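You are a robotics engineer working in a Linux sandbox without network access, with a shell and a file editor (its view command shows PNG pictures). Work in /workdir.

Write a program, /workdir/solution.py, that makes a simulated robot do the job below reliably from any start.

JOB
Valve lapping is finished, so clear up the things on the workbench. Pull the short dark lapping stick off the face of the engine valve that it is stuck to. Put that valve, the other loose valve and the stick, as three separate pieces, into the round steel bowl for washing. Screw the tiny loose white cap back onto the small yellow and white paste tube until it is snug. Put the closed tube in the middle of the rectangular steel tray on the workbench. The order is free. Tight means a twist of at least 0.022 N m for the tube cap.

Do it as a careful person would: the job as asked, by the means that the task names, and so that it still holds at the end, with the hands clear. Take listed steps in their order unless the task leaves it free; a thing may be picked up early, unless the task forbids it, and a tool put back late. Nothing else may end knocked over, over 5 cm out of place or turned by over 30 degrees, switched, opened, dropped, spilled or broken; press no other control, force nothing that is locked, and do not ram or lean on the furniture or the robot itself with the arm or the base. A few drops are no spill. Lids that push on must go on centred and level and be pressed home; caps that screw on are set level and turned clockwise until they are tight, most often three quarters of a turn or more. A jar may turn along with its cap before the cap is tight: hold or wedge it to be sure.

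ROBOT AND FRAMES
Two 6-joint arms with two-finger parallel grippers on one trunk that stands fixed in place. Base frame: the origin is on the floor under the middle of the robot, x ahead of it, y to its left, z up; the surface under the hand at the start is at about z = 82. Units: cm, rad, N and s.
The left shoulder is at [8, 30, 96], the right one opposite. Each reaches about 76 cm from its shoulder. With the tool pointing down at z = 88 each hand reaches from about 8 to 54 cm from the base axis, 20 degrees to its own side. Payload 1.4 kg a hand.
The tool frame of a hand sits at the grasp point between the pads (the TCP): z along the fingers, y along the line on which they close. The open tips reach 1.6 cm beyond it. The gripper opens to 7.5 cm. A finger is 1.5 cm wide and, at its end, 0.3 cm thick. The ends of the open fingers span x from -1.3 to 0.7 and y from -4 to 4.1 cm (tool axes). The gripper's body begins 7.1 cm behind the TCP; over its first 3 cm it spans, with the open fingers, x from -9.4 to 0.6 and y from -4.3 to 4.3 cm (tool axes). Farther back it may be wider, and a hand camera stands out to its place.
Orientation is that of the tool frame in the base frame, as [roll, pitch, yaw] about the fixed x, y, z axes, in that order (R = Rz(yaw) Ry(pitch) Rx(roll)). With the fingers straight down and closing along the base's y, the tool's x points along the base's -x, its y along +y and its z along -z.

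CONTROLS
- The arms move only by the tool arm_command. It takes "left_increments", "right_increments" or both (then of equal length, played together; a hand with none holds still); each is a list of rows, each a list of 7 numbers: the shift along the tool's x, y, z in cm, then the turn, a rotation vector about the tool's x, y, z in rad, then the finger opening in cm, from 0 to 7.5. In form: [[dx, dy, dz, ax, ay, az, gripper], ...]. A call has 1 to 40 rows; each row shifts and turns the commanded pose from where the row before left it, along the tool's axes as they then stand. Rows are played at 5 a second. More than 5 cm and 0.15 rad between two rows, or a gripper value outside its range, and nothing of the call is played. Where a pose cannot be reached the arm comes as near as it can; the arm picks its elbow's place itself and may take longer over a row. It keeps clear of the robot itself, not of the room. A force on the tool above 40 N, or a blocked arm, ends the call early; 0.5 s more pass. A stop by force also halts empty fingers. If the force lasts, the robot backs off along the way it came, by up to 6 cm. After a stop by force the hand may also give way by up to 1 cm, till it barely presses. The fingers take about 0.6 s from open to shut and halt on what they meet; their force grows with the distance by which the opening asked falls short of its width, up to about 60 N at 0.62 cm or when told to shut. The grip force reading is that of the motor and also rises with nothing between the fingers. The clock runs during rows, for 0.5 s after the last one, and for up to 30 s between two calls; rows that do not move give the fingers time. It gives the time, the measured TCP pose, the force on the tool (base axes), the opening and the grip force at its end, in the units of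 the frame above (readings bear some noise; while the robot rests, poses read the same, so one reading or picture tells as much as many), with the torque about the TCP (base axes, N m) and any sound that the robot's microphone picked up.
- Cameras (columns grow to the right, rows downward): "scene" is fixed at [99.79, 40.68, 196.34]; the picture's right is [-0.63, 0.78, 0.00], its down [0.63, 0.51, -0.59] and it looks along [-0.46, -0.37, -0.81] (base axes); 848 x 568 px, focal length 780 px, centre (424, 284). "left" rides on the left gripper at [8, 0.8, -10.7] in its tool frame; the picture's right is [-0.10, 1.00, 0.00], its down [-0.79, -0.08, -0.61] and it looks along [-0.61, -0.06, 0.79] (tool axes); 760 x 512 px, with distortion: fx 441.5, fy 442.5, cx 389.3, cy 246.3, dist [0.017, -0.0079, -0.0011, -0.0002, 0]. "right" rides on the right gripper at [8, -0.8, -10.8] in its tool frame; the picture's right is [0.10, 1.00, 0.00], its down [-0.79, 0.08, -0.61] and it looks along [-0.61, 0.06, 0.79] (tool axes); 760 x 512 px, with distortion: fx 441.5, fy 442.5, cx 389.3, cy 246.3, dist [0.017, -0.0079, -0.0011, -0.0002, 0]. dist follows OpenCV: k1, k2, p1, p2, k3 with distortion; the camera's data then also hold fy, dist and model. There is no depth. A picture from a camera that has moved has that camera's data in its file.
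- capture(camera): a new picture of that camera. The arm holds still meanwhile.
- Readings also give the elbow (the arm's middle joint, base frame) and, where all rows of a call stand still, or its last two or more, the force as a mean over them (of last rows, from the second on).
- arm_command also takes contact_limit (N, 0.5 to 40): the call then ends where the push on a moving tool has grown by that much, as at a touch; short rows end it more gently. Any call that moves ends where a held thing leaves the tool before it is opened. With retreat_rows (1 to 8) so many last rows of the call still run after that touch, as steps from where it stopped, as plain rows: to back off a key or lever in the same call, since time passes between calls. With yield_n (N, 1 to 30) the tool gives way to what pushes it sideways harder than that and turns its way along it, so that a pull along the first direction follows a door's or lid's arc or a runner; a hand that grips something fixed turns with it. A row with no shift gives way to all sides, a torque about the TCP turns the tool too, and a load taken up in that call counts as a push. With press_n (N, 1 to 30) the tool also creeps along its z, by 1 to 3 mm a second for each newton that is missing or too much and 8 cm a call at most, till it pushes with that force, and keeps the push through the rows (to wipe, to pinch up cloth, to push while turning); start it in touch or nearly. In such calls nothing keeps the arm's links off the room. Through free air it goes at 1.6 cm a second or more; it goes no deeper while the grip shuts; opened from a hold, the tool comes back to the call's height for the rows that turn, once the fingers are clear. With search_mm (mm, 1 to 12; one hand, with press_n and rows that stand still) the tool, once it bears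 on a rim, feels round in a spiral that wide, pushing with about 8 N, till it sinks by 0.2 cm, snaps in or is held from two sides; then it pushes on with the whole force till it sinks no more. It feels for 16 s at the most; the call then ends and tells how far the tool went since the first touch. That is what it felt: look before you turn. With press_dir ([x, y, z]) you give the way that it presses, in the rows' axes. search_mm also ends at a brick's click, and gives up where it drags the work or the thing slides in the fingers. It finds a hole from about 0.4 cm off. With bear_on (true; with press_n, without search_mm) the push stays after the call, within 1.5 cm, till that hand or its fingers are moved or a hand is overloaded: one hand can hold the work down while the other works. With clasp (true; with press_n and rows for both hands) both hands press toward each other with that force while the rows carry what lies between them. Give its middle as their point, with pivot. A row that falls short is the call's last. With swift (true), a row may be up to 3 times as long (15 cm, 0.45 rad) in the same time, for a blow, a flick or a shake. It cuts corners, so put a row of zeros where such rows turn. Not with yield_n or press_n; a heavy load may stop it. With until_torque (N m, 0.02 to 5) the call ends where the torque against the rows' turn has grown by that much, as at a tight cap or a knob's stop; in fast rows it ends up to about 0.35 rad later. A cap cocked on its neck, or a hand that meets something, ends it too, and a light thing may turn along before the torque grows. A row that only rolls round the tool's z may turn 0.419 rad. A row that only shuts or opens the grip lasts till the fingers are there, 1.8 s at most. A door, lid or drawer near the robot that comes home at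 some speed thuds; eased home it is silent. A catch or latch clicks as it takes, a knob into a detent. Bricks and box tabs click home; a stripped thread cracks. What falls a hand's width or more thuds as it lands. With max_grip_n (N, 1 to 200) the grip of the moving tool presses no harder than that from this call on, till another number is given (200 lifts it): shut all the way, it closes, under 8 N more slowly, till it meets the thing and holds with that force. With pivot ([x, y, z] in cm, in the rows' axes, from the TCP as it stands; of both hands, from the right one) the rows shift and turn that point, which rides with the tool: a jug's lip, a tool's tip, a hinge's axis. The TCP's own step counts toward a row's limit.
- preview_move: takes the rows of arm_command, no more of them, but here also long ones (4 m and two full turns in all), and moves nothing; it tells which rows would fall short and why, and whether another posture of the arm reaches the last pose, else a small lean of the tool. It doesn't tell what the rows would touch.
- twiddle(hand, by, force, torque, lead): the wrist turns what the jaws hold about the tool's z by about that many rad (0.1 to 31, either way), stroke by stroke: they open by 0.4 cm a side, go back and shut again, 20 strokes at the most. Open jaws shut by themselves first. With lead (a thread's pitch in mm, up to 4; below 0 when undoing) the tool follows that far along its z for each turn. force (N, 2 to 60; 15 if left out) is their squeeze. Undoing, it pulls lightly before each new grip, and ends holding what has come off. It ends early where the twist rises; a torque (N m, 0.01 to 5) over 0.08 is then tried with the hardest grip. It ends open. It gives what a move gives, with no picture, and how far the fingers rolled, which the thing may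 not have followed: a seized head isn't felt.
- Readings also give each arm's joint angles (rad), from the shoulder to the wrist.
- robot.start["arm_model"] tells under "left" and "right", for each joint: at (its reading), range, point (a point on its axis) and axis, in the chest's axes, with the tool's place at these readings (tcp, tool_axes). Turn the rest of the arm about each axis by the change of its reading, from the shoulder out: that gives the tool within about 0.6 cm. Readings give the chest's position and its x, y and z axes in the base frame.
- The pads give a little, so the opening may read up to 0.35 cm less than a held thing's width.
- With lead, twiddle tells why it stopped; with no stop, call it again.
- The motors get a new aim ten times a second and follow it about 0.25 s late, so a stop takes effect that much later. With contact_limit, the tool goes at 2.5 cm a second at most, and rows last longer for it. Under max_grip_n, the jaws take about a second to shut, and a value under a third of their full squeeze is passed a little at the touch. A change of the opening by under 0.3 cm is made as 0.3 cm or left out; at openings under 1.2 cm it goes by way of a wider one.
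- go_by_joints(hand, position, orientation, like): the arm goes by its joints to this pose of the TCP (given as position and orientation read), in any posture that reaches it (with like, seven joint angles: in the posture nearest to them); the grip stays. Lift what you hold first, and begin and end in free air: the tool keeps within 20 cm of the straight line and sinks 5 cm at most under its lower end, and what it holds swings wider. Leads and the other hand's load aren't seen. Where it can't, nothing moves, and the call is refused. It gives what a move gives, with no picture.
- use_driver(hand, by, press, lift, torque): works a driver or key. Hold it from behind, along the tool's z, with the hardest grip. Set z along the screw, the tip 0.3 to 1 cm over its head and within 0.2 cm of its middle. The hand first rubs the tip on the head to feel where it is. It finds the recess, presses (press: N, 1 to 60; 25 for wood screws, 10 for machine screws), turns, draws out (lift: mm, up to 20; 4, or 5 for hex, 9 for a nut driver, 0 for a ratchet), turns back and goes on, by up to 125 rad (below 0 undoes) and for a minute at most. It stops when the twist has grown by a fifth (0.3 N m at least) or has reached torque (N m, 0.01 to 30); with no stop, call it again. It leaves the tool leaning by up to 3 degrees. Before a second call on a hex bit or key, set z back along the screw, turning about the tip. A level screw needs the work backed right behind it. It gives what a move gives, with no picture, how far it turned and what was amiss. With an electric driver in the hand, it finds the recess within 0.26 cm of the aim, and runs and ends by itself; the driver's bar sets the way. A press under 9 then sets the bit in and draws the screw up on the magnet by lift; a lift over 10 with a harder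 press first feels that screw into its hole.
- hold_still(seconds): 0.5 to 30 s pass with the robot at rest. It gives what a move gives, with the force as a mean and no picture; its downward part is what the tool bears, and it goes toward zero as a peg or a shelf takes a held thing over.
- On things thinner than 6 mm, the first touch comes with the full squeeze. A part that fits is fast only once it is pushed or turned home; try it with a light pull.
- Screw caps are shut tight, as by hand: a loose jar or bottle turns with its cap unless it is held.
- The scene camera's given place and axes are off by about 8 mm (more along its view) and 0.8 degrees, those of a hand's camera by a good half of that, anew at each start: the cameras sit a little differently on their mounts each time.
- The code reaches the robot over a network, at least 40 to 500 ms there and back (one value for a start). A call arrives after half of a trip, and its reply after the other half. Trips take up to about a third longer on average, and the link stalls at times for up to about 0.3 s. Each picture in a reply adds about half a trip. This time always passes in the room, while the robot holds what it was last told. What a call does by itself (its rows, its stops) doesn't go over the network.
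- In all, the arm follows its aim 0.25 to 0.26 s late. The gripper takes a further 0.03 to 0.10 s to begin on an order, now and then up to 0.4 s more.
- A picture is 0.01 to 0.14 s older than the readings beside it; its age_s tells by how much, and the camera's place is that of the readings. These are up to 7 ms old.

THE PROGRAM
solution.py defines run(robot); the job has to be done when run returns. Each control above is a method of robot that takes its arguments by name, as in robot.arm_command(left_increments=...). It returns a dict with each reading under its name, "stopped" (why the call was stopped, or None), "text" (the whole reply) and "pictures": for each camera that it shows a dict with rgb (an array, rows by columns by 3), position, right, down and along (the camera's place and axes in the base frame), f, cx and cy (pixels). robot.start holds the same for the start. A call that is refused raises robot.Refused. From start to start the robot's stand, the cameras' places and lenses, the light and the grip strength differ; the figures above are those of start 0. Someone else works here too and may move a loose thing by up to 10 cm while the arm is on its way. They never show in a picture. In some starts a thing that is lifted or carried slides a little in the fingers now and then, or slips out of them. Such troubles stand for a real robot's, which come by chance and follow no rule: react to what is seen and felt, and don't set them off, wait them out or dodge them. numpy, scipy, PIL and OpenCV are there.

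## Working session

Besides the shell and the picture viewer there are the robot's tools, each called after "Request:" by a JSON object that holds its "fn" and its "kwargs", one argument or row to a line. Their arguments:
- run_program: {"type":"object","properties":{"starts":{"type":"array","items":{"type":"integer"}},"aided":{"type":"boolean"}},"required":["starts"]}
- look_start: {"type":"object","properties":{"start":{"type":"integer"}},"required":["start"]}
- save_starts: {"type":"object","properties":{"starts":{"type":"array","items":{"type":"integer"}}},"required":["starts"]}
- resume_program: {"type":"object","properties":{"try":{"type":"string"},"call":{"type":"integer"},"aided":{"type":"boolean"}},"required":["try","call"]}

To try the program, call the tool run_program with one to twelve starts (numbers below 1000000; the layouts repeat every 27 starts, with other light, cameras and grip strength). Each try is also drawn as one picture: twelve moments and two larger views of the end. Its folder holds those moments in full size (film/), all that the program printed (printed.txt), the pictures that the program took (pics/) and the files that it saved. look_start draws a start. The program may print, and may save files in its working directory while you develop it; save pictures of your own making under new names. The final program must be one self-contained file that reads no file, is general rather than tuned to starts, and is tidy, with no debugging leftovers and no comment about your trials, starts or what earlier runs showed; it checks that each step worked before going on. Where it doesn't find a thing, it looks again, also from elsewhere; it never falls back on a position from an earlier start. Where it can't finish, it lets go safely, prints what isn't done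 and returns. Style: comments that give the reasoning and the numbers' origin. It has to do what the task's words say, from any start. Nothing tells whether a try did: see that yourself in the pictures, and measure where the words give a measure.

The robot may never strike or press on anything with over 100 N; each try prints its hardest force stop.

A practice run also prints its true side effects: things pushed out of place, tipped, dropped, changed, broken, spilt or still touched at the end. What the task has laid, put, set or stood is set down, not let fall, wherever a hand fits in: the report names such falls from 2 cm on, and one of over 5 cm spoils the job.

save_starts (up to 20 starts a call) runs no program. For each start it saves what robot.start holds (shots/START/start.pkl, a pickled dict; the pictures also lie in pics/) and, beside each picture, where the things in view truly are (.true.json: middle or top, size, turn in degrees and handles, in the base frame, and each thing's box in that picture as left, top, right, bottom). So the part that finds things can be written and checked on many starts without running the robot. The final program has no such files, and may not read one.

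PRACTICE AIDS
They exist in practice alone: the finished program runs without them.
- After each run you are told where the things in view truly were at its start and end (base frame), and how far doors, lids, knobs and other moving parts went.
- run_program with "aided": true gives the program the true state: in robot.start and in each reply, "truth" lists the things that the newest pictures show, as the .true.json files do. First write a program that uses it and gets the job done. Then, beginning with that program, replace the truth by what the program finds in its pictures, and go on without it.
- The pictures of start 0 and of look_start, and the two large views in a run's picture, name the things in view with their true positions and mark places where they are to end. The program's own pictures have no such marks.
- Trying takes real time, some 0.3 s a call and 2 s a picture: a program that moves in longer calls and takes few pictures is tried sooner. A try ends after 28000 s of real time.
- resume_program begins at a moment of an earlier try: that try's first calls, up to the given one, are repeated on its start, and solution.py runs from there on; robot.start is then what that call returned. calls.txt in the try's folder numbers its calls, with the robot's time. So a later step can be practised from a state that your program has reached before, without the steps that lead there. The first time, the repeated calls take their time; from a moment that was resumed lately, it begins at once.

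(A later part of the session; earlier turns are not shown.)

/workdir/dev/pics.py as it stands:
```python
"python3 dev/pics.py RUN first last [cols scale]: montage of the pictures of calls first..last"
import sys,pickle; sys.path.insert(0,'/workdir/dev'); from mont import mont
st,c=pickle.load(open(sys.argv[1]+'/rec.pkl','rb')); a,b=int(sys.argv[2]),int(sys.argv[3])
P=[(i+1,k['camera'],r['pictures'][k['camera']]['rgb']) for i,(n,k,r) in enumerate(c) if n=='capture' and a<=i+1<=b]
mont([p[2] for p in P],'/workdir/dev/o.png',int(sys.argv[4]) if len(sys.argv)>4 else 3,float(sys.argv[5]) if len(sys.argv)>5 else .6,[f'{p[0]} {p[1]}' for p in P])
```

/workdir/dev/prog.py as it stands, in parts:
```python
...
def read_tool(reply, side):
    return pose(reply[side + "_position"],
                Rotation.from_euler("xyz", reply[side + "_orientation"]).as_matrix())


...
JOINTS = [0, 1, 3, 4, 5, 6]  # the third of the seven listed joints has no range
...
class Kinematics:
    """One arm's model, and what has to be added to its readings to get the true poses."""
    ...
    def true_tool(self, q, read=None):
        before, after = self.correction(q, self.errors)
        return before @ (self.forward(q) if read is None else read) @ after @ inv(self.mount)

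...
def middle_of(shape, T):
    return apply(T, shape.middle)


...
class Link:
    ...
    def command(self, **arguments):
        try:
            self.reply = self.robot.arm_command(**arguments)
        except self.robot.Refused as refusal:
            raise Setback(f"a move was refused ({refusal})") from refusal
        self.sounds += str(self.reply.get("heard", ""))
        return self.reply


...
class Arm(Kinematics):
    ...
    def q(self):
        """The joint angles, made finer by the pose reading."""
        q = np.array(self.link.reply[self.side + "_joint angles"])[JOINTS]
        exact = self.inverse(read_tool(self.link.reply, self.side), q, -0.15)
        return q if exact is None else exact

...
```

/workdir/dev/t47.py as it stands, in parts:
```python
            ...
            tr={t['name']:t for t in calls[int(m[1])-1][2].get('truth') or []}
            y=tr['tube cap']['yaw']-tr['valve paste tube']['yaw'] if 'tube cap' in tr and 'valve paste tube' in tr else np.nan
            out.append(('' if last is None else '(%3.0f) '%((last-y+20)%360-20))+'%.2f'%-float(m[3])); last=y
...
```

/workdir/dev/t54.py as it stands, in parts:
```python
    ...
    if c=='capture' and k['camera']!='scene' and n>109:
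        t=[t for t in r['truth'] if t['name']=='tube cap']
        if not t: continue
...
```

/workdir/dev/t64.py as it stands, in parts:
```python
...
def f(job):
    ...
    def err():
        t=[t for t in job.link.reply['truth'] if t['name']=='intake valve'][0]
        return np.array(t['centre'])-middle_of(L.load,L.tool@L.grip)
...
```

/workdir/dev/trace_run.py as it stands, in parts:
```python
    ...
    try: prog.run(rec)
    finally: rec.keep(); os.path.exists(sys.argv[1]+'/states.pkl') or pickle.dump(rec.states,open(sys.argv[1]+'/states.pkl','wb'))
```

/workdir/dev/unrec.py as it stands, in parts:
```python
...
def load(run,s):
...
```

```bash
cd /workdir; grep -v -E "negative" runs/040_start157/log.txt | sed -n '12,135p' | cut -c1-170; awk '$2>90 && $2<135' runs/040_start157/misses.txt | tr '\n' ';'
```

```text
 26    58s take left loose valve
 28    93s    search loose valve [47.24 25.64  1.54] 0.88 [0]
 29    97s    settle left [47.18 23.56 86.3 ] miss [ 0.07 -0.23  0.01] [ 0.1 -0.2 -0.1] q [0.21 0.65 1.42 1.1  1.96 1.76] [1]
 31    99s outlined loose valve (.)
 32   100s    settle left [47.18 23.56 83.9 ] miss [-0.14  0.02  0.04] [0.1 0.4 0.2] q [0.2  0.68 1.47 1.04 1.96 1.76] [1]
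 33   103s    fingers left w 0.39 [1]
 33   103s    holds loose valve [2.27 0.   0.15] [-0.89 -0.    0.45] tip z 82.24
 34   104s put_into left bowl 2.20
 36   110s    search bowl [62.46 27.88  0.  ] 0.94 [0]
 36   110s set_down left T[61.14 29.92 84.89] x[-0.89  0.22 -0.39] 8.35
 38   114s    settle left [61.14 29.92 85.89] miss [-0.16  0.08  0.11] [0.  0.3 0.1] q [ 0.1   0.99  0.88  0.82  1.87 -0.13] [2]
 40   117s    fingers left w 1.60 [1]
 42   120s seen_in bowl loose valve
 42   120s look_at [62.46 27.88 82.  ] 28 -2
 44   126s    search bowl [62.62 27.62  0.  ] 0.88 [0]
 44   126s    on_floor loose valve [ 0.46  2.18  1.14 -0.14] 0.53 [0]
 44   126s    on_floor freed valve [-0.41  1.67  1.22  0.14] 0.19 [0]
 44   126s separate 
 44   126s take left stick with its valve
 46   139s    search stick with its valve [52.24 14.46 -0.44] 0.79 [0]
 47   145s    settle left [45.47 17.69 86.29] miss [ 0.01  0.11 -0.06] [ 0.2 -0.  -0.2] q [ 0.31  0.48  1.7   0.59  1.58 -0.12] [1]
 49   146s outlined stick with its valve (.)
 50   149s    fingers left w 0.66 [1]
 50   149s    holds stick with its valve [-2.59  0.    1.68] [-0.97  0.01  0.25] tip z 82.17
 51   151s present_valve 
 53   155s    settle left [36.06  0.75 87.1 ] miss [0.06 0.1  0.02] [0. 0. 0.] q [ 0.5   0.35  2.21 -0.19  1.06  0.85] [1]
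 54   159s pull_off 
 56   161s    settle right [41.41 -2.02 88.22] miss [0.11 0.   0.11] [ 0.2 -0.1 -0.2] q [0.38 0.64 1.64 0.43 0.76 0.59] [2]
 58   161s    measure stick with its valve in left [-2.58 -0.03  1.83] x[-0.96 -0.    0.26] fit 0.67 e [ 0.04  0.06 -0.22] [2]
 59   164s    settle right [41.44 -0.27 86.52] miss [-0.02  0.19  0.09] [-0.2  0.1 -0. ] q [0.42 0.68 1.66 0.32 0.78 0.66] [1]
 61   164s    measure stick with its valve in left [-2.53  0.05  1.66] x[-0.97  0.01  0.26] fit 0.69 e [-0.09 -0.28  0.1 ] [2]
 65   169s    settle right [41.35 -0.07 86.54] miss [ 0.01  0.06 -0.02] [ 0.2  0.  -0.2] q [0.42 0.7  1.65 0.31 0.76 0.66] [4]
 66   170s    ! heard pop
 66   170s    fingers right w 0.31 [1]
 66   170s    holds freed valve [2.43 0.   0.14] [-1. -0.  0.] tip z 85.12
 66   170s draw_apart 
 69   172s    measure stick in left [-2.53 -0.07  1.74] x[-0.97 -0.01  0.26] fit 0.59 | freed valve in right [ 2.6   0.08 -0.18] x[-1.   -0.01  0.07] fit 0.74 | cap on tu
 70   175s lay_ready right left
 70   175s lay_on_bench right 3
 72   184s set_down right T[37.49  6.58 83.86] x[-0.61  0.77  0.2 ] 4.50
 73   185s    settle right [37.49  6.58 84.86] miss [ 0.16 -0.1   0.  ] [-0.1  0.1  0.1] q [0.7  0.92 1.07 1.12 1.35 1.64] [1]
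 75   188s    fingers right w 1.52 [1]
 77   190s stow left stick bowl 0.00
 77   190s take left stick
 77   190s put_into left bowl 0.00
 80   199s    search bowl [62.52 27.52  0.  ] 0.85 [0]
 80   199s set_down left T[62.69 27.38 85.31] x[-0.85  0.21 -0.48] 8.35
 82   203s    settle left [62.69 27.38 86.31] miss [-0.11 -0.09 -0.18] [-0.   0.5  0. ] q [ 0.1   0.98  0.89  0.75  1.7  -0.12] [2]
 84   206s    fingers left w 1.87 [1]
 86   208s seen_in bowl stick
 86   208s look_at [62.52 27.52 82.  ] 28 -2
 88   215s    search bowl [62.59 27.6   0.  ] 0.89 [0]
 88   215s    on_floor stick [ 0.65  0.65  1.23 -0.14] 0.56 [0]
 88   215s    on_floor loose valve [ 0.46  2.35  1.14 -0.14] 0.54 [0]
 88   215s    on_floor freed valve [-0.07 -0.2   1.22  0.14] 0.23 [0]
 88   215s stow left freed valve bowl -2.20
 88   215s take left freed valve
 90   232s    search freed valve [39.04  4.23 -0.85] 0.89 [0]
 92   236s    search freed valve [39.04  4.25 -0.85] 0.90 [0]
 94   241s    settle left [37.69  5.77 86.27] miss [-0.14 -0.09 -0.02] [-0.  -0.   0.1] q [ 0.66  0.42  1.78  0.57  1.56 -0.16] [2]
 96   242s outlined freed valve (.)
 97   244s    fingers left w 0.35 [1]
 97   244s    holds freed valve [ 2.53  0.   -0.16] [-0.88  0.    0.48] tip z 82.21
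 98   246s put_into left bowl -2.20
100   250s    search bowl [64.48 30.66  0.  ] 0.90 [0]
102   254s    search bowl [66.91 33.6   0.  ] 0.89 [0]
104   260s    search bowl [66.96 33.52  0.  ] 0.94 [0]
104   260s set_down left T[65.85 31.44 85.35] x[-0.8  -0.21 -0.56] 8.35
106   264s   SETBACK in set_down something is in the left hand's way
106   264s recover 
107   266s stow left freed valve bowl -2.20
107   266s take left freed valve
107   266s put_into left bowl -2.20
109   270s    search bowl [66.94 33.34  0.  ] 0.92 [0]
109   270s set_down left T[65.83 31.26 85.35] x[-0.8  -0.21 -0.56] 8.35
111   274s   SETBACK in set_down something is in the left hand's way
111   274s recover 
112   276s lay_on_bench left 10
113   281s set_down left T[37.13 13.   84.32] x[-0.96  0.   -0.3 ] 4.50
118   286s   SETBACK in set_down something is in the left hand's way
118   286s recover 
118   286s stow left freed valve bowl -2.20
118   286s take left freed valve
118   286s put_into left bowl -2.20
120   292s    search bowl [66.86 33.49  0.  ] 0.93 [0]
120   292s set_down left T[65.74 31.41 85.35] x[-0.8  -0.21 -0.56] 8.35
127   301s   SETBACK in set_down something is in the left hand's way
127   301s recover 
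128   303s lay_on_bench left 10
129   308s set_down left T[37.13 13.   84.32] x[-0.96  0.   -0.3 ] 4.50
135   313s    settle left [37.13 13.   85.32] miss [0.08 0.01 0.28] [-0.  -0.3 -0.3] q [0.52 0.33 1.94 0.58 1.76 0.5 ] [6]
137   316s    fingers left w 1.56 [1]
139   319s stow left freed valve bowl -2.20
139   319s take left freed valve
142   321s    search freed valve [39.48 13.36 -0.03] 0.86 [0]
146   327s    settle left [37.46 13.43 86.27] miss [-0.06  0.01  0.07] [-0.  -0.  -0.3] q [0.52 0.28 1.97 0.54 1.77 0.46] [4]
148   329s outlined freed valve (.)
149   331s    fingers left w 0.35 [1]
149   331s    holds freed valve [ 2.52  0.   -0.16] [-0.88 -0.01  0.48] tip z 82.19
150   332s put_into left bowl -2.20
152   338s    search bowl [66.92 33.45  0.  ] 0.94 [0]
152   338s set_down left T[65.8  31.4  85.34] x[-0.8  -0.21 -0.56] 8.35
160   348s   SETBACK in set_down something is in the left hand's way
160   348s close_tube 
160   348s take_cap 
160   348s take left cap
160   348s lay_on_bench left 10
161   355s set_down left T[37.12 13.03 84.29] x[-0.96  0.   -0.3 ] 4.50
169   362s    settle left [37.12 13.03 85.29] miss [0.04 0.15 0.57] [-0.2 -0.5  0.1] q [0.52 0.32 1.94 0.58 1.76 0.51] [8]
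171   365s    fingers left w 1.56 [1]
175   370s    search cap [44.33  9.73  1.    0.  ] 0.86 [0]
180   376s    settle left [44.33  9.73 86.18] miss [ 0.1  -0.11  0.02] [-0.2 -0.2  0.2] q [0.5  0.92 0.97 1.23 1.62 0.02] [5]
182   378s outlined cap (.)
183   382s    fingers left w 1.40 [1]
183   382s    holds cap [0.03 0.   1.83] [-0.  0. -1.] tip z 82.23
184   383s take right tube
187   391s    search tube [44.44 -5.52 -1.75] 0.76 [0]
188   396s    settle right [44.02 -7.88 86.16] miss [ 0.09  0.02 -0.15] [ 0.1 -0.   0. ] q [ 0.61  0.88  1.05  1.19  1.57 -0.75] [1]
190   398s outlined tube (.)
191   402s    fingers right w 2.61 [1]
191   402s    holds tube [1.92 0.   0.86] [ 1.    0.01 -0.05] tip z 82.30
194   412s    settle right [34.78  1.68 94.07] miss [-0.2  -0.12 -0.2 ] [-0.5  0.3  0.2] q [0.44 0.77 1.51 1.06 0.4  1.36] [1]
195   415s bring_cap 
198   418s    settle left [33.31  3.82 98.23] miss [ 0.07 -0.1  -0.05] [0.1 0.  0.1] q [ 0.75  0.27  1.51  1.    1.51 -0.18] [3]
swing 91 left 0.14 0.13 e 1.79 n 2;settle 93 left 0.31 0.30 e 1.77 n 3;settle 94 left 0.17 0.17 e 1.78 n 1;swing 99 left 0.21 0.20 e 0.81 n 15;swing 101 left 0.10 0.10 e 0.78 n 4;swing 103 left 0.34 0.33 e 0.89 n 4;settle 105 left 1.44 1.40 e 0.88 n 6;settle 106 left 1.45 1.42 e 0.87 n 1;swing 108 left 0.41 0.40 e 0.89 n 5;settle 110 left 1.46 1.42 e 0.88 n 5;settle 111 left 1.45 1.42 e 0.87 n 1;swing 113 left 0.44 0.41 e 1.94 n 21;settle 114 left 1.23 1.18 e 1.94 n 2;settle 115 left 1.20 1.15 e 1.94 n 1;settle 116 left 1.17 1.15 e 1.93 n 1;settle 117 left 1.15 1.12 e 1.93 n 1;settle 118 left 1.11 1.09 e 1.93 n 1;swing 119 left 0.16 0.15 e 0.91 n 16;settle 121 left 0.60 0.58 e 0.89 n 6;settle 122 left 0.60 0.59 e 0.89 n 1;settle 123 left 0.63 0.62 e 0.89 n 1;settle 124 left 0.58 0.57 e 0.88 n 1;settle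 125 left 0.57 0.56 e 0.88 n 1;settle 126 left 0.60 0.60 e 0.86 n 1;settle 127 left 0.81 0.80 e 0.87 n 1;swing 129 left 0.47 0.45 e 1.93 n 20;settle 130 left 0.65 0.66 e 1.94 n 2;settle 131 left 0.65 0.65 e 1.94 n 1;settle 132 left 0.59 0.59 e 1.94 n 1;settle 133 left 0.50 0.50 e 1.93 n 1;settle 134 left 0.39 0.38 e 1.94 n 1;
```

```bash
cd /workdir; python3 dev/pics.py runs/040_start157 88 120 3 0.6; cat > dev/t70.py <<'EOF'
import sys,pickle,numpy as np
st,c=pickle.load(open(f'/workdir/runs/{sys.argv[1]}/rec.pkl','rb')); a,b=map(int,sys.argv[2:4]); names=sys.argv[4].split(',')
for i in range(a-1,b):
    n,k,r=c[i]; print(i+1,n[:4],r.get('time',''),r.get('left_position',''),r.get('left_wrist_force',''),r.get('left_width',''),' | '.join('%s %s %s %s'%(t['name'][:6],t['centre'],t.get('yaw'),t.get('tilt','')) for t in r.get('truth',[]) if any(x in t['name'] for x in names)),r.get('heard',''))
EOF
python3 dev/t70.py 040_start157 94 112 bowl,intake
```

```text
94 arm_ 240.6 [38.47, 5.21, 86.42] [-0.1, 0.5, -0.8] 2.38 intake [39.1, 5.4, 82.7] -140.0 82 | steel  [63.0, 28.0, 85.0] -90.0 0 
95 arm_ 242.3 [38.69, 5.21, 84.1] [-0.4, -1.4, 3.1] 2.38 intake [39.1, 5.4, 82.7] -140.0 82 | steel  [63.0, 28.0, 85.0] -90.0 0 
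96 capt     intake [39.1, 5.4, 82.7] -140.0 82 | steel  [63.0, 28.0, 85.0] -90.0 0 
97 arm_ 244.2 [38.71, 5.24, 84.1] [-1.7, 0.5, 3.1] 0.35 intake [39.1, 5.3, 82.8] -140.0 82 | steel  [63.0, 28.0, 85.0] -90.0 0 
98 arm_ 245.7 [38.62, 5.32, 86.64] [-0.6, 0.0, -2.4] 0.35 intake [39.0, 5.4, 85.2] -140.0 82 | steel  [63.0, 28.0, 85.0] -90.0 0 
99 arm_ 249.8 [59.61, 25.99, 93.15] [5.7, -1.2, 1.4] 0.35 intake [60.4, 25.8, 91.2] -47.0 156 | steel  [65.0, 31.0, 85.0] -95.0 0 
100 capt     intake [60.4, 25.8, 91.2] -47.0 156 | steel  [65.0, 31.0, 85.0] -95.0 0 
101 arm_ 253.8 [61.74, 28.69, 93.69] [3.2, -1.2, 1.3] 0.35 intake [62.7, 28.7, 91.6] -51.0 161 | steel  [67.3, 33.8, 85.0] -97.0 0 
102 capt     intake [62.8, 28.7, 91.7] -51.0 161 | steel  [67.3, 33.8, 85.0] -97.0 0 
103 arm_ 259.6 [64.01, 31.54, 93.51] [10.1, 1.0, 2.2] 0.35 intake [65.2, 31.5, 91.5] -47.0 162 | steel  [67.3, 33.8, 85.0] -97.0 0 
104 capt     intake [65.2, 31.5, 91.5] -47.0 162 | steel  [67.3, 33.8, 85.0] -97.0 0 
105 arm_ 263.0 [67.16, 31.44, 87.83] [-4.2, 0.7, 2.3] 0.35 intake [68.3, 31.7, 86.0] -47.0 162 | steel  [67.3, 33.8, 85.0] -97.0 0 
106 arm_ 263.9 [67.24, 31.66, 87.8] [-2.6, -1.0, 2.8] 0.35 intake [68.4, 31.7, 86.0] -47.0 162 | steel  [67.3, 33.8, 85.0] -97.0 0 
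107 arm_ 265.7 [67.14, 31.74, 92.19] [-9.5, -1.2, -2.5] 0.35 intake [68.3, 31.8, 90.3] -47.0 162 | steel  [67.3, 33.8, 85.0] -97.0 0 
108 arm_ 269.8 [64.04, 31.32, 93.47] [-6.2, -1.2, -0.6] 0.35 intake [65.2, 31.4, 91.6] -48.0 160 | steel  [67.3, 33.8, 85.0] -97.0 0 
109 capt     intake [65.2, 31.4, 91.6] -48.0 160 | steel  [67.3, 33.8, 85.0] -97.0 0 
110 arm_ 273.1 [67.21, 31.38, 87.82] [-10.0, -0.7, 1.3] 0.35 intake [68.4, 31.7, 86.0] -48.0 161 | steel  [67.3, 33.8, 85.0] -97.0 0 
111 arm_ 274.0 [67.23, 31.42, 87.81] [-4.4, -0.2, 1.8] 0.35 intake [68.4, 31.7, 86.0] -48.0 161 | steel  [67.3, 33.8, 85.0] -97.0 0 
112 arm_ 275.7 [66.94, 31.62, 91.99] [-18.1, -1.6, -4.2] 0.35 intake [68.1, 31.7, 90.1] -48.0 160 | steel  [67.3, 33.8, 85.0] -97.0 0 
```

View /workdir/dev/o.png

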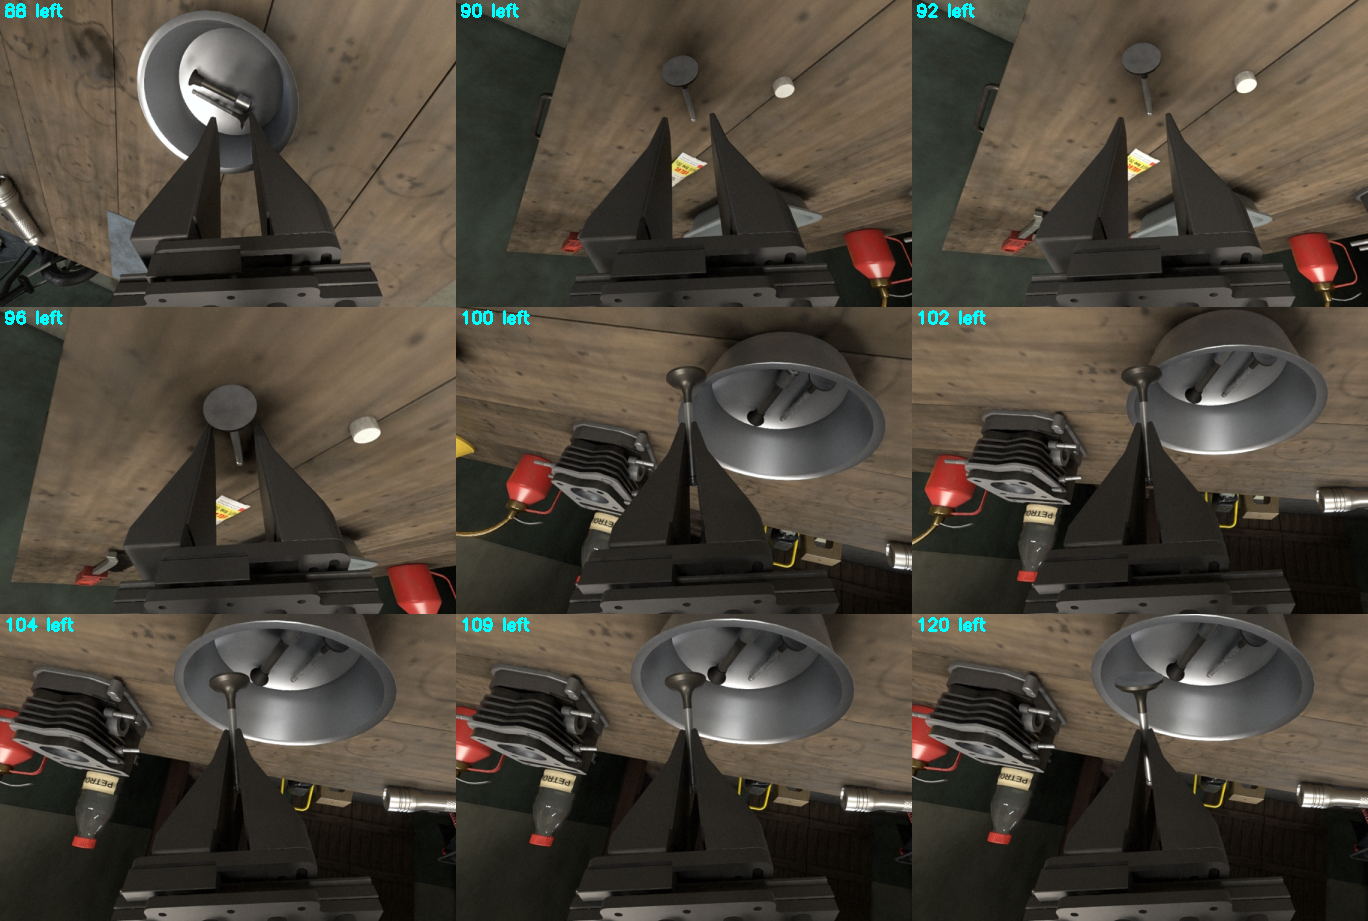

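```bash
cd /workdir; cat > dev/t71.py <<'EOF'
import sys,glob,re,gc; sys.path.insert(0,'/workdir/dev'); from exp import *
np.set_printoptions(precision=2,suppress=True,linewidth=220)
NAME={'loose valve':'exhaust valve','freed valve':'intake valve','stick':'lapping stick','stick with its valve':'lapping stick','tube':'valve paste tube','cap':'tube cap'}
for d in sorted(sum((glob.glob(f'/workdir/runs/{p}_start*') for p in sys.argv[1:]),[])):
    run=d.split('/')[-1]; st,c=pickle.load(open(d+'/rec.pkl','rb')); S=pickle.load(open(d+'/states.pkl','rb')); arms=[Kinematics(st,s) for s in('left','right')]; last={}; out=[]
    for i,(n,k,r) in enumerate(c):
        if n!='arm_command' or not S.get(i): continue
        for a,K in enumerate(arms):
            s=S[i]['arms'][a]
            if s['load'] is None: last.pop(a,None); continue
            t=[t for t in r.get('truth',[]) if t['name']==NAME[s['load']]]
            if not t or s['opening']>0: continue
            K.errors,K.mount=s['errors'],s['mount']; q=np.array(r[K.side+'_joint angles'])[JOINTS]
            tool=K.true_tool(q,read_tool(r,K.side))
            if a not in last or last[a][0]!=s['load']: last[a]=(s['load'],s['grip'],None)
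            sh=SHAPES[s['load'].replace(' with its valve','')]; T=tool@last[a][1]
            e=np.array([t[0]['centre'][2]-middle_of(sh,T)[2],abs(t[0].get('tilt',0)-90)-np.degrees(abs(np.arcsin(T[2,0])))])
            if last[a][2] is not None and q[2]>.75:
                ch=e-last[a][2]
                if abs(ch[0])>.35 or abs(ch[1])>8: out.append('%d %s %s dz %.1f dtilt %.0f w %.2f'%(i+1,K.side[0],s['load'],*ch,r[K.side+'_width']))
            if q[2]>.75: last[a]=(s['load'],last[a][1],e)
    print(run,'; '.join(out)); del c,S; gc.collect()
EOF
timeout 500 python3 dev/t71.py 029 031 032 039 040
```

```text
029_start18 126 r tube dz -0.7 dtilt 0 w 2.48; 128 l cap dz -0.6 dtilt -0 w 1.39; 141 l cap dz -0.4 dtilt -2 w 0.07; 142 l cap dz -3.6 dtilt 0 w 0.07; 143 r tube dz 0.8 dtilt -1 w 2.47
029_start22 69 r freed valve dz 0.4 dtilt 0 w 0.34
029_start23 66 r freed valve dz -0.4 dtilt 0 w 0.34; 68 r freed valve dz 0.5 dtilt -1 w 0.34
029_start27 
029_start29 72 r freed valve dz 0.4 dtilt -0 w 0.36
029_start30 
029_start31 51 l stick with its valve dz -3.6 dtilt -6 w 0.00; 135 r tube dz -2.8 dtilt 0 w 0.00; 155 r tube dz -0.4 dtilt -1 w 2.62
029_start32 
031_start110 
031_start111 124 r tube dz -0.4 dtilt 0 w 2.62
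031_start112 
031_start113 126 r tube dz -0.4 dtilt -0 w 2.58
031_start114 
031_start115 71 r freed valve dz 0.9 dtilt 1 w 0.29; 117 r tube dz -3.3 dtilt 2 w 0.93
031_start116 
031_start117 69 r freed valve dz 0.4 dtilt -2 w 0.36
032_start120 
032_start121 
032_start122 124 r tube dz -4.9 dtilt -15 w 0.00
032_start123 53 l stick with its valve dz -2.7 dtilt -9 w 0.00; 86 r freed valve dz 0.6 dtilt -1 w 0.29; 139 r tube dz -0.4 dtilt -1 w 2.69
032_start124 131 r tube dz -0.4 dtilt -1 w 2.61
032_start125 201 r tube dz -0.4 dtilt 1 w 2.44
032_start126 
032_start127 
032_start128 
032_start129 51 l stick with its valve dz -2.9 dtilt -10 w 0.00; 76 r freed valve dz -0.5 dtilt 0 w 0.35; 79 r freed valve dz 0.8 dtilt -0 w 0.32
039_start124 
039_start140 69 r freed valve dz 0.5 dtilt -1 w 0.34
039_start141 67 r freed valve dz 0.7 dtilt -1 w 0.27
039_start142 
039_start143 65 r freed valve dz -0.4 dtilt -0 w 0.32
039_start144 
039_start146 65 r freed valve dz -0.4 dtilt -1 w 0.38; 115 r tube dz -0.4 dtilt -1 w 2.67
039_start151 70 r freed valve dz 0.4 dtilt -0 w 0.32; 81 l stick dz 0.1 dtilt -10 w 0.67
039_start152 119 r tube dz -0.4 dtilt 0 w 2.62
040_start153 71 r freed valve dz -0.6 dtilt 0 w 0.32; 73 r freed valve dz 1.0 dtilt -1 w 0.32
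040_start156 
040_start157 99 l freed valve dz -0.9 dtilt 61 w 0.35; 101 l freed valve dz -0.0 dtilt 9 w 0.35; 113 l freed valve dz -0.0 dtilt -17 w 0.35; 114 l freed valve dz 0.4 dtilt -31 w 0.35; 119 l freed valve dz -0.2 dtilt 17 w 0.35; 129 l freed valve dz 0.3 dtilt -19 w 0.35; 136 l freed valve dz 0.1 dtilt -13 w 0.35; 151 l freed valve dz -0.0 dtilt 15 w 0.35; 161 l freed valve dz 0.0 dtilt -21 w 0.35; 193 r tube dz -0.4 dtilt -0 w 2.57; 271 r tube dz 0.3 dtilt 18 w 2.46; 272 r tube dz -0.1 dtilt -16 w 2.46
040_start158 67 r freed valve dz -0.4 dtilt 0 w 0.32; 69 r freed valve dz 0.4 dtilt -1 w 0.33
040_start159 
040_start160 69 r freed valve dz 0.4 dtilt -0 w 0.31; 198 r tube dz -0.2 dtilt 9 w 2.67
040_start161 190 r tube dz 0.3 dtilt 11 w 2.48
040_start162 66 r freed valve dz 0.4 dtilt 0 w 0.30
040_start163 117 r tube dz -0.5 dtilt -1 w 2.62
040_start164 75 r freed valve dz -0.4 dtilt 0 w 0.39
```

```bash
cd /workdir; ls runs/033_start541/pics | grep png | sed -n '28,44p' | tr '\n' ' '; cat dev/mont.py; python3 dev/t70.py 040_start157 150 161 bowl,intake,exhaust,stick
```

```text
085_left.png 086_right.png 100_left.png 102_left.png 105_left.png 107_left.png 109_left.png 111_left.png 114_left.png 125_left.png 128_left.png 130_left.png 133_left.png 138_left.png 140_left.png 142_left.png 144_left.png import sys,pickle,cv2,numpy as np
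def mont(ims,out,cols=3,scale=1.0,labels=None):
    H=max(i.shape[0] for i in ims); W=max(i.shape[1] for i in ims); o=[]
    for k,i in enumerate(ims):
        c=np.zeros((H,W,3),np.uint8); c[:i.shape[0],:i.shape[1]]=i if i.ndim==3 else i[...,None]
        c=cv2.resize(c,None,fx=scale,fy=scale,interpolation=cv2.INTER_AREA if scale<1 else cv2.INTER_CUBIC)
        cv2.putText(c,str(labels[k] if labels else k),(4,16),0,0.55,(0,255,255),2); o.append(c)
    while len(o)%cols: o.append(np.zeros_like(o[0]))
    cv2.imwrite(out,np.vstack([np.hstack(o[r:r+cols]) for r in range(0,len(o),cols)])[...,::-1])
if __name__=='__main__':
    d=pickle.load(open(sys.argv[1]+'/data.pkl','rb'))['shots']
    idx=eval(sys.argv[2]) if len(sys.argv)>2 else range(len(d))
    mont([d[i]['rgb'] for i in idx],'/workdir/dev/o.png',int(sys.argv[3]) if len(sys.argv)>3 else 3,float(sys.argv[4]) if len(sys.argv)>4 else 0.6,[f"{i} {d[i]['cam']} {d[i]['tag']}" for i in idx])
150 arm_ 332.3 [38.37, 13.45, 86.55] [0.3, 0.5, -2.8] 0.51 intake [38.8, 13.9, 84.9] -86.0 123 | steel  [67.3, 33.8, 85.0] -97.0 0 | exhaus [68.1, 36.1, 83.0] 39.0 83 | lappin [67.7, 33.3, 83.2] -45.0 92 
151 arm_ 338.3 [64.04, 31.62, 93.76] [-8.5, -1.5, -1.8] 0.35 intake [65.0, 31.7, 92.4] -77.0 136 | steel  [67.3, 33.8, 85.0] -97.0 0 | exhaus [68.1, 36.1, 83.0] 39.0 83 | lappin [67.7, 33.3, 83.2] -45.0 92 
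152 capt     intake [65.0, 31.7, 92.4] -77.0 136 | steel  [67.3, 33.8, 85.0] -97.0 0 | exhaus [68.1, 36.1, 83.0] 39.0 83 | lappin [67.7, 33.3, 83.2] -45.0 92 
153 arm_ 341.8 [67.07, 31.62, 87.12] [-8.3, -0.3, 0.5] 0.35 intake [68.0, 32.0, 85.7] -77.0 138 | steel  [67.3, 33.8, 85.0] -97.0 0 | exhaus [68.1, 36.1, 83.0] 39.0 83 | lappin [67.7, 33.3, 83.2] -46.0 92 
154 arm_ 342.7 [67.07, 31.57, 87.15] [7.9, 1.9, 4.3] 0.35 intake [68.0, 32.0, 85.7] -77.0 137 | steel  [67.3, 33.8, 85.0] -97.0 0 | exhaus [68.1, 36.1, 83.0] 40.0 83 | lappin [67.7, 33.3, 83.2] -45.0 92 
155 arm_ 343.5 [67.06, 31.53, 87.14] [1.5, 0.7, 0.5] 0.35 intake [68.0, 32.0, 85.7] -77.0 137 | steel  [67.3, 33.8, 85.0] -97.0 0 | exhaus [68.1, 36.1, 83.0] 40.0 83 | lappin [67.7, 33.3, 83.2] -45.0 92 
156 arm_ 344.4 [67.06, 31.57, 87.14] [2.3, -0.6, 2.7] 0.35 intake [68.0, 32.0, 85.7] -77.0 137 | steel  [67.3, 33.8, 85.0] -97.0 0 | exhaus [68.1, 36.1, 83.0] 40.0 83 | lappin [67.7, 33.3, 83.2] -45.0 92 
157 arm_ 345.2 [67.07, 31.53, 87.17] [12.7, 1.5, 4.3] 0.35 intake [68.0, 32.0, 85.7] -77.0 138 | steel  [67.3, 33.8, 85.0] -97.0 0 | exhaus [68.1, 36.1, 83.0] 40.0 83 | lappin [67.7, 33.3, 83.2] -45.0 92 
158 arm_ 346.0 [67.05, 31.53, 87.06] [6.1, 1.4, 5.1] 0.35 intake [68.0, 32.0, 85.7] -77.0 138 | steel  [67.3, 33.8, 85.0] -97.0 0 | exhaus [68.1, 36.1, 83.0] 41.0 83 | lappin [67.7, 33.3, 83.2] -44.0 92 
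159 arm_ 346.9 [67.05, 31.52, 87.06] [5.2, 1.2, 4.2] 0.35 intake [68.0, 32.0, 85.7] -77.0 138 | steel  [67.3, 33.8, 85.0] -97.0 0 | exhaus [68.1, 36.1, 83.0] 41.0 83 | lappin [67.7, 33.3, 83.2] -44.0 92 
160 arm_ 347.7 [67.04, 31.52, 87.06] [7.2, 0.7, 4.4] 0.35 intake [68.0, 32.0, 85.7] -77.0 138 | steel  [67.3, 33.8, 85.0] -97.0 0 | exhaus [68.1, 36.1, 83.0] 41.0 83 | lappin [67.7, 33.3, 83.2] -43.0 92 
161 arm_ 354.7 [37.2, 13.37, 87.32] [2.9, -0.5, 0.5] 0.35 intake [37.6, 13.9, 85.7] -84.0 120 | steel  [67.3, 33.8, 85.0] -97.0 0 | exhaus [68.1, 36.1, 83.0] 41.0 83 | lappin [67.7, 33.3, 83.2] -43.0 92 
```

```bash
cd /workdir; wc -l src/*; cat src/c_motion.py
```

```text
  397 src/a_core.py
  429 src/b_things.py
  248 src/c_motion.py
  701 src/d_job.py
 1775 total
from b_things import *  # BUILD: drop


# ---------------------------------------------------------------- moving the arms

class Setback(Exception):
    """A step went wrong in a way that another try may mend."""


class Link:
    """The robot and its latest readings."""

    def __init__(self, robot):
        self.robot, self.reply = robot, robot.start
        self.sounds = ""  # all that the microphone has picked up

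    def command(self, **arguments):
        try:
            self.reply = self.robot.arm_command(**arguments)
        except self.robot.Refused as refusal:
            raise Setback(f"a move was refused ({refusal})") from refusal
        self.sounds += str(self.reply.get("heard", ""))
        return self.reply


def downward(yaw, tilt=0.0, lean=0.0):
    """The fingers pointing down; at yaw 0 they close along y and a tilt points them ahead."""
    return rot(yaw * UP) @ rot([0, -tilt, 0]) @ rot([lean, 0, 0]) @ np.diag([-1.0, 1.0, -1.0])


def raised(T, height):
    return pose(height * UP) @ T


def distance(A, B):
    """How far two tool poses are apart; a turn counts by what it does 8 cm from the pads."""
    return np.hypot(np.linalg.norm((A - B)[:3, 3]), 8 * np.linalg.norm(turn_of(A @ inv(B))))


def way_to(A, B, pace, turn_pace):
    """Poses in even steps from just after A up to B."""
    turn = turn_of(B @ inv(A))
    count = int(max(distance(A, B) / pace, np.linalg.norm(turn) / turn_pace)) + 1
    return [pose(A[:3, 3] + share * (B - A)[:3, 3], rot(share * turn) @ A[:3, :3])
            for share in np.linspace(0, 1, count + 1)[1:]]


def hand_hull(opening):
    """Points on the outside of a hand: fingers as measured, body as given, camera as a ball."""
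    z = np.linspace(1.6, -6.2, 9)
    front = np.c_[0.65 + 0 * z, np.interp(z, [-4.5, -1.3, 1.6], [2.2, 0.85, 0.32]), z]
    back = np.c_[-0.7 - 0.83 * (1.6 - z), 0.32 + 0 * z, z]
    finger = np.r_[front, back, (front + back) / 2, front * [1, 0, 1]]
    body = list(itertools.product(np.linspace(-9.4, 0.7, 8), np.linspace(-4.4, 4.4, 7), [-7.0]))
    rail = list(itertools.product(np.linspace(-9.4, 0.7, 8), (-5.5, 5.5), [-10.0]))
    ball = [9, 0, -12] + 3.2 * unit(np.array([p for p in itertools.product((-1, 0, 1), repeat=3) if any(p)]))
    return np.r_[on_finger(finger, opening, 1), on_finger(finger, opening, -1), body, rail, ball]


def room(points, things):
    """The least distance from a cloud of points (last axis but one) to any of the things."""
    gaps = [shape.gap(apply(inv(T), points)).min(axis=-1) for shape, T in things.items()]
    return np.min(gaps + [np.full(points.shape[:-2], 99.0)], axis=0)


class Arm(Kinematics):
    """One arm, moved by where its fingers truly are."""

    PARKED = np.array([0, 0, 1.8, 1.25, 1.57, 0])
    # A nearly straight arm falls short of its readings: by 0.8 cm with the elbow at 0.6 rad,
    # by 0.15 cm at 0.9. So plans prefer the latter, and keep well away from the elbow's stop.
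    BENT = 0.9
    # Distances kept from the joints' stops, in plans and at the least.
    MARGIN, LEAST_MARGIN = np.array([[0.1, 0.1, 0.65, 0.06, 0.25, 0.08], [0, 0, 0.62, 0.03, 0.15, 0]])
    SLACK = np.array([3.5, 12, 7, 7, 7, 4.5]) * 1e-3  # by how much friction makes each joint trail, measured

    def __init__(self, link, side):
        super().__init__(link.robot.start, side)
        self.link, self.opening = link, 7.5
        self.commanded = read_tool(link.reply, side)  # rows are steps from this pose, so it is kept count of
        self.sag = np.array([0, -4e-3, 0, 0, 0, 0])  # what the joints lack whichever way they move
        self.lead = np.zeros(6)  # by how much they were last commanded ahead of their friction
        self.offset = np.zeros(3)  # what the other hand's camera has shown of this one's place
        # What it holds, that thing's pose in the tool frame, and the width read when it was taken.
        self.load, self.grip, self.load_width = None, None, 0.0

    @property
    def q(self):
        """The joint angles, made finer by the pose reading."""
        q = np.array(self.link.reply[self.side + "_joint angles"])[JOINTS]
        exact = self.inverse(read_tool(self.link.reply, self.side), q, -0.15)
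        return q if exact is None else exact

    @property
    def tool(self):
        return self.true_tool(self.q, read_tool(self.link.reply, self.side))

    @property
    def width(self):
        return self.link.reply[self.side + "_width"]

    def holds(self):
        return self.load is not None and self.width > 0.5 * self.load_width

    def check_hold(self):
        if not self.holds():
            raise Setback(f"the {self.load.name} has slipped out of the {self.side} hand")

    def shift_calibration(self, shift):
        self.offset = self.offset + shift
        self.errors = self.errors + np.r_[np.zeros(6), shift, np.zeros(9)]

    def hull(self, opening=None):
        """Points on the outside of the hand and its load, in the tool frame."""
        points = hand_hull(self.width if opening is None else opening)
        return points if self.load is None else np.r_[points, apply(self.grip, self.load.hull)]

    def reach(self, goal, near=None, margin=MARGIN):
        """The joint readings for a tool pose, if it is reached with a margin."""
        if near is None:
            way = goal[:3, 3] - self.points[0]
            near = np.array([-self.mirror * np.arctan2(way[1], way[0]), 0.6, 1.5, 1.1, 1.57, 0])
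        q = self.true_inverse(goal, np.clip(near, self.low + margin, self.high - margin), -0.15)
        return q if q is not None and (np.minimum(q - self.low, self.high - q) > margin).all() else None

    def tipped(self, tool, tilt):
        """The tool turned outward about the TCP, which bends the elbow and eases the wrist."""
        across = unit(np.cross(tool[:3, 3] - self.points[0], UP))
        return pose(tool[:3, 3], rot(tilt * across) @ tool[:3, :3])

    def posture(self, goal, near=None):
        """The joint readings for a tool pose, tipped as little as the joints allow."""
        for tilt in np.arange(0, 0.6, 0.015):
            q = self.reach(self.tipped(goal, tilt), near, self.LEAST_MARGIN)
            if q is not None:
                return q
        raise Setback(f"a pose is out of the {self.side} arm's reach")

    def before(self, grasp):
        """A pose 6 cm short of a grasp, with the fingers pointing at it and the elbow well bent, or None."""
        hovers = [self.tipped(grasp, tilt) @ pose([0, 0, -6]) for tilt in (0, 0.12, 0.25, 0.4)]
        bends = [0 if q is None else min(q[ELBOW], self.BENT) for q in map(self.reach, hovers)]
        return hovers[np.argmax(bends)] if any(bends) else None

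    def over(self, tool, height):
        """A pose to hover at, drawn in so that it stretches the arm no more than the pose below it."""
        inward = unit((self.points[0] - tool[:3, 3]) * [1, 1, 0])
        return pose(height * (UP + 0.3 * inward)) @ tool

    def view(self):
        picture = self.link.robot.capture(camera=self.side)["pictures"][self.side]
        return View(picture, self, self.q, self.width)

    def send(self, aims, **options):
        """Command a list of poses as they would be read, in rows under 5 cm and 0.15 rad."""
        aims = [T for A, B in zip([self.commanded] + aims, aims) for T in way_to(A, B, 4.8, 0.145)]
        for start in range(0, len(aims), 40):
            part = aims[start:start + 40]
            steps = [inv(A) @ B for A, B in zip([self.commanded] + part, part)]
            rows = [[*map(float, T[:3, 3]), *map(float, turn_of(T)), self.opening] for T in steps]
            reply = self.link.command(**{self.side + "_increments": rows}, **options)
            short = any(key.startswith(self.side + " hand out of reach") for key in reply)
            self.commanded = read_tool(reply, self.side) if reply["stopped"] or short else part[-1]
            if reply["stopped"]:
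                raise Setback(f"the {self.side} arm stopped ({reply['stopped']})")

    def play(self, path):
        """Go through a list of joint readings, commanding each joint ahead of its friction.

        A nearly straight arm swings centimetres past its readings when the elbow moves fast.
        It keeps to them if each row changes the elbow by a fifth of what it has over 0.5 rad."""
        last, aims, self.lead = self.q, [], np.zeros(6)
        for end in path:
            bends = np.maximum([last[ELBOW], end[ELBOW]], 0.6) - 0.5
            for q in np.linspace(last, end, int(5 * np.ptp(np.log(bends))) + 2)[1:]:
                self.lead = np.clip(self.lead + 2 * (q - last), -self.SLACK, self.SLACK)
                aims.append(self.forward(q + self.lead + self.sag))
                last = q
        self.send(aims)

    def follow(self, poses):
        """Go through a list of true tool poses. Returns the joint readings meant for the last."""
        path = [self.q]
        for goal in poses:
            path.append(self.posture(goal, path[-1]))
        self.play(path[1:])
        return path[-1]

    def line(self, goal, pace=1.5):
        return self.follow(way_to(self.tool, goal, pace, 0.09))

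    def settle(self, goal, tolerance):
        """Go straight to a pose in free air, to within one tolerance or one for each of the tool's axes.

        Each move ends about a millimetre off by chance, so it is repeated, and only a share
        of each miss is put down to sag. A miss that stays large means that the air is not free."""
        sag = self.sag
        for limit in np.linspace(1.5, 0.6, 8):
            lack = self.line(goal) - self.q
            miss = (inv(goal) @ self.tool)[:3, 3]
            if np.linalg.norm(miss) > limit:
                self.sag = sag
                raise Setback(f"something is in the {self.side} hand's way")
            self.sag = np.clip(self.sag + 0.25 * lack, -0.03, 0.03)
            if np.linalg.norm(miss / tolerance) < 1:
                break

    def back_off(self, length):
        self.line(self.tool @ pose([0, 0, -length]), 1.0)

    def swing(self, q, things):
        """Go by the joints, with the shoulder raised on the way as far as the things call for."""
        start, hull = self.q, self.hull()
        shares = np.linspace(0, 1, 41)[:, None]
        for hump in np.arange(0, 0.45, 0.05):
            path = start + (q - start) * shares
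            path[:, 1] -= hump * np.minimum(1, 5 * np.minimum(shares, 1 - shares))[:, 0]
            points = np.array([apply(self.true_tool(p), hull) for p in path])
            free = np.minimum(room(points, things), points[..., 2].min(axis=1) - BENCH)
            ramps = np.minimum(free[0] + 8 * shares, free[-1] + 8 * (1 - shares))[:, 0]  # the ends may be close
            if (free > np.minimum(2.5, ramps) - 0.3).all():
                break
        reads = [self.forward(p) for p in path]
        effort = np.cumsum([0] + [max(np.linalg.norm((A - B)[:3, 3]) / 3, np.linalg.norm(turn_of(A @ inv(B))) / 0.1)
                                  for A, B in zip(reads, reads[1:])]) + 1e-9 * np.arange(41)
        even = np.linspace(0, 1, int(1.3 * effort[-1]) + 3)
        eased = (even - 0.1 * np.sin(2 * np.pi * even) / 1.1) * effort[-1]
        self.play(np.array([np.interp(eased, effort, joint) for joint in path.T]).T[1:])
        # After a hard touch the robot's command may differ from the one kept count of.
        # Here in free air the readings tell it, to about 0.5 cm.
        felt = self.forward(self.q + self.lead + self.sag)
        if distance(felt, self.commanded) > 0.9:
            self.commanded = felt
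            self.play([q])

    def travel(self, goal, things):
        """Go to a far tool pose, over the things."""
        self.shift_calibration(-self.offset)  # that held only near the present posture
        self.swing(self.posture(goal), things)

    def fingers(self, opening, **options):
        """Open or shut; the second row that stands still gives the fingers time."""
        self.opening = float(opening)
        self.send([self.commanded] * 2, **options)

    def let_go(self, opening):
        self.fingers(opening)
        self.load = None
```

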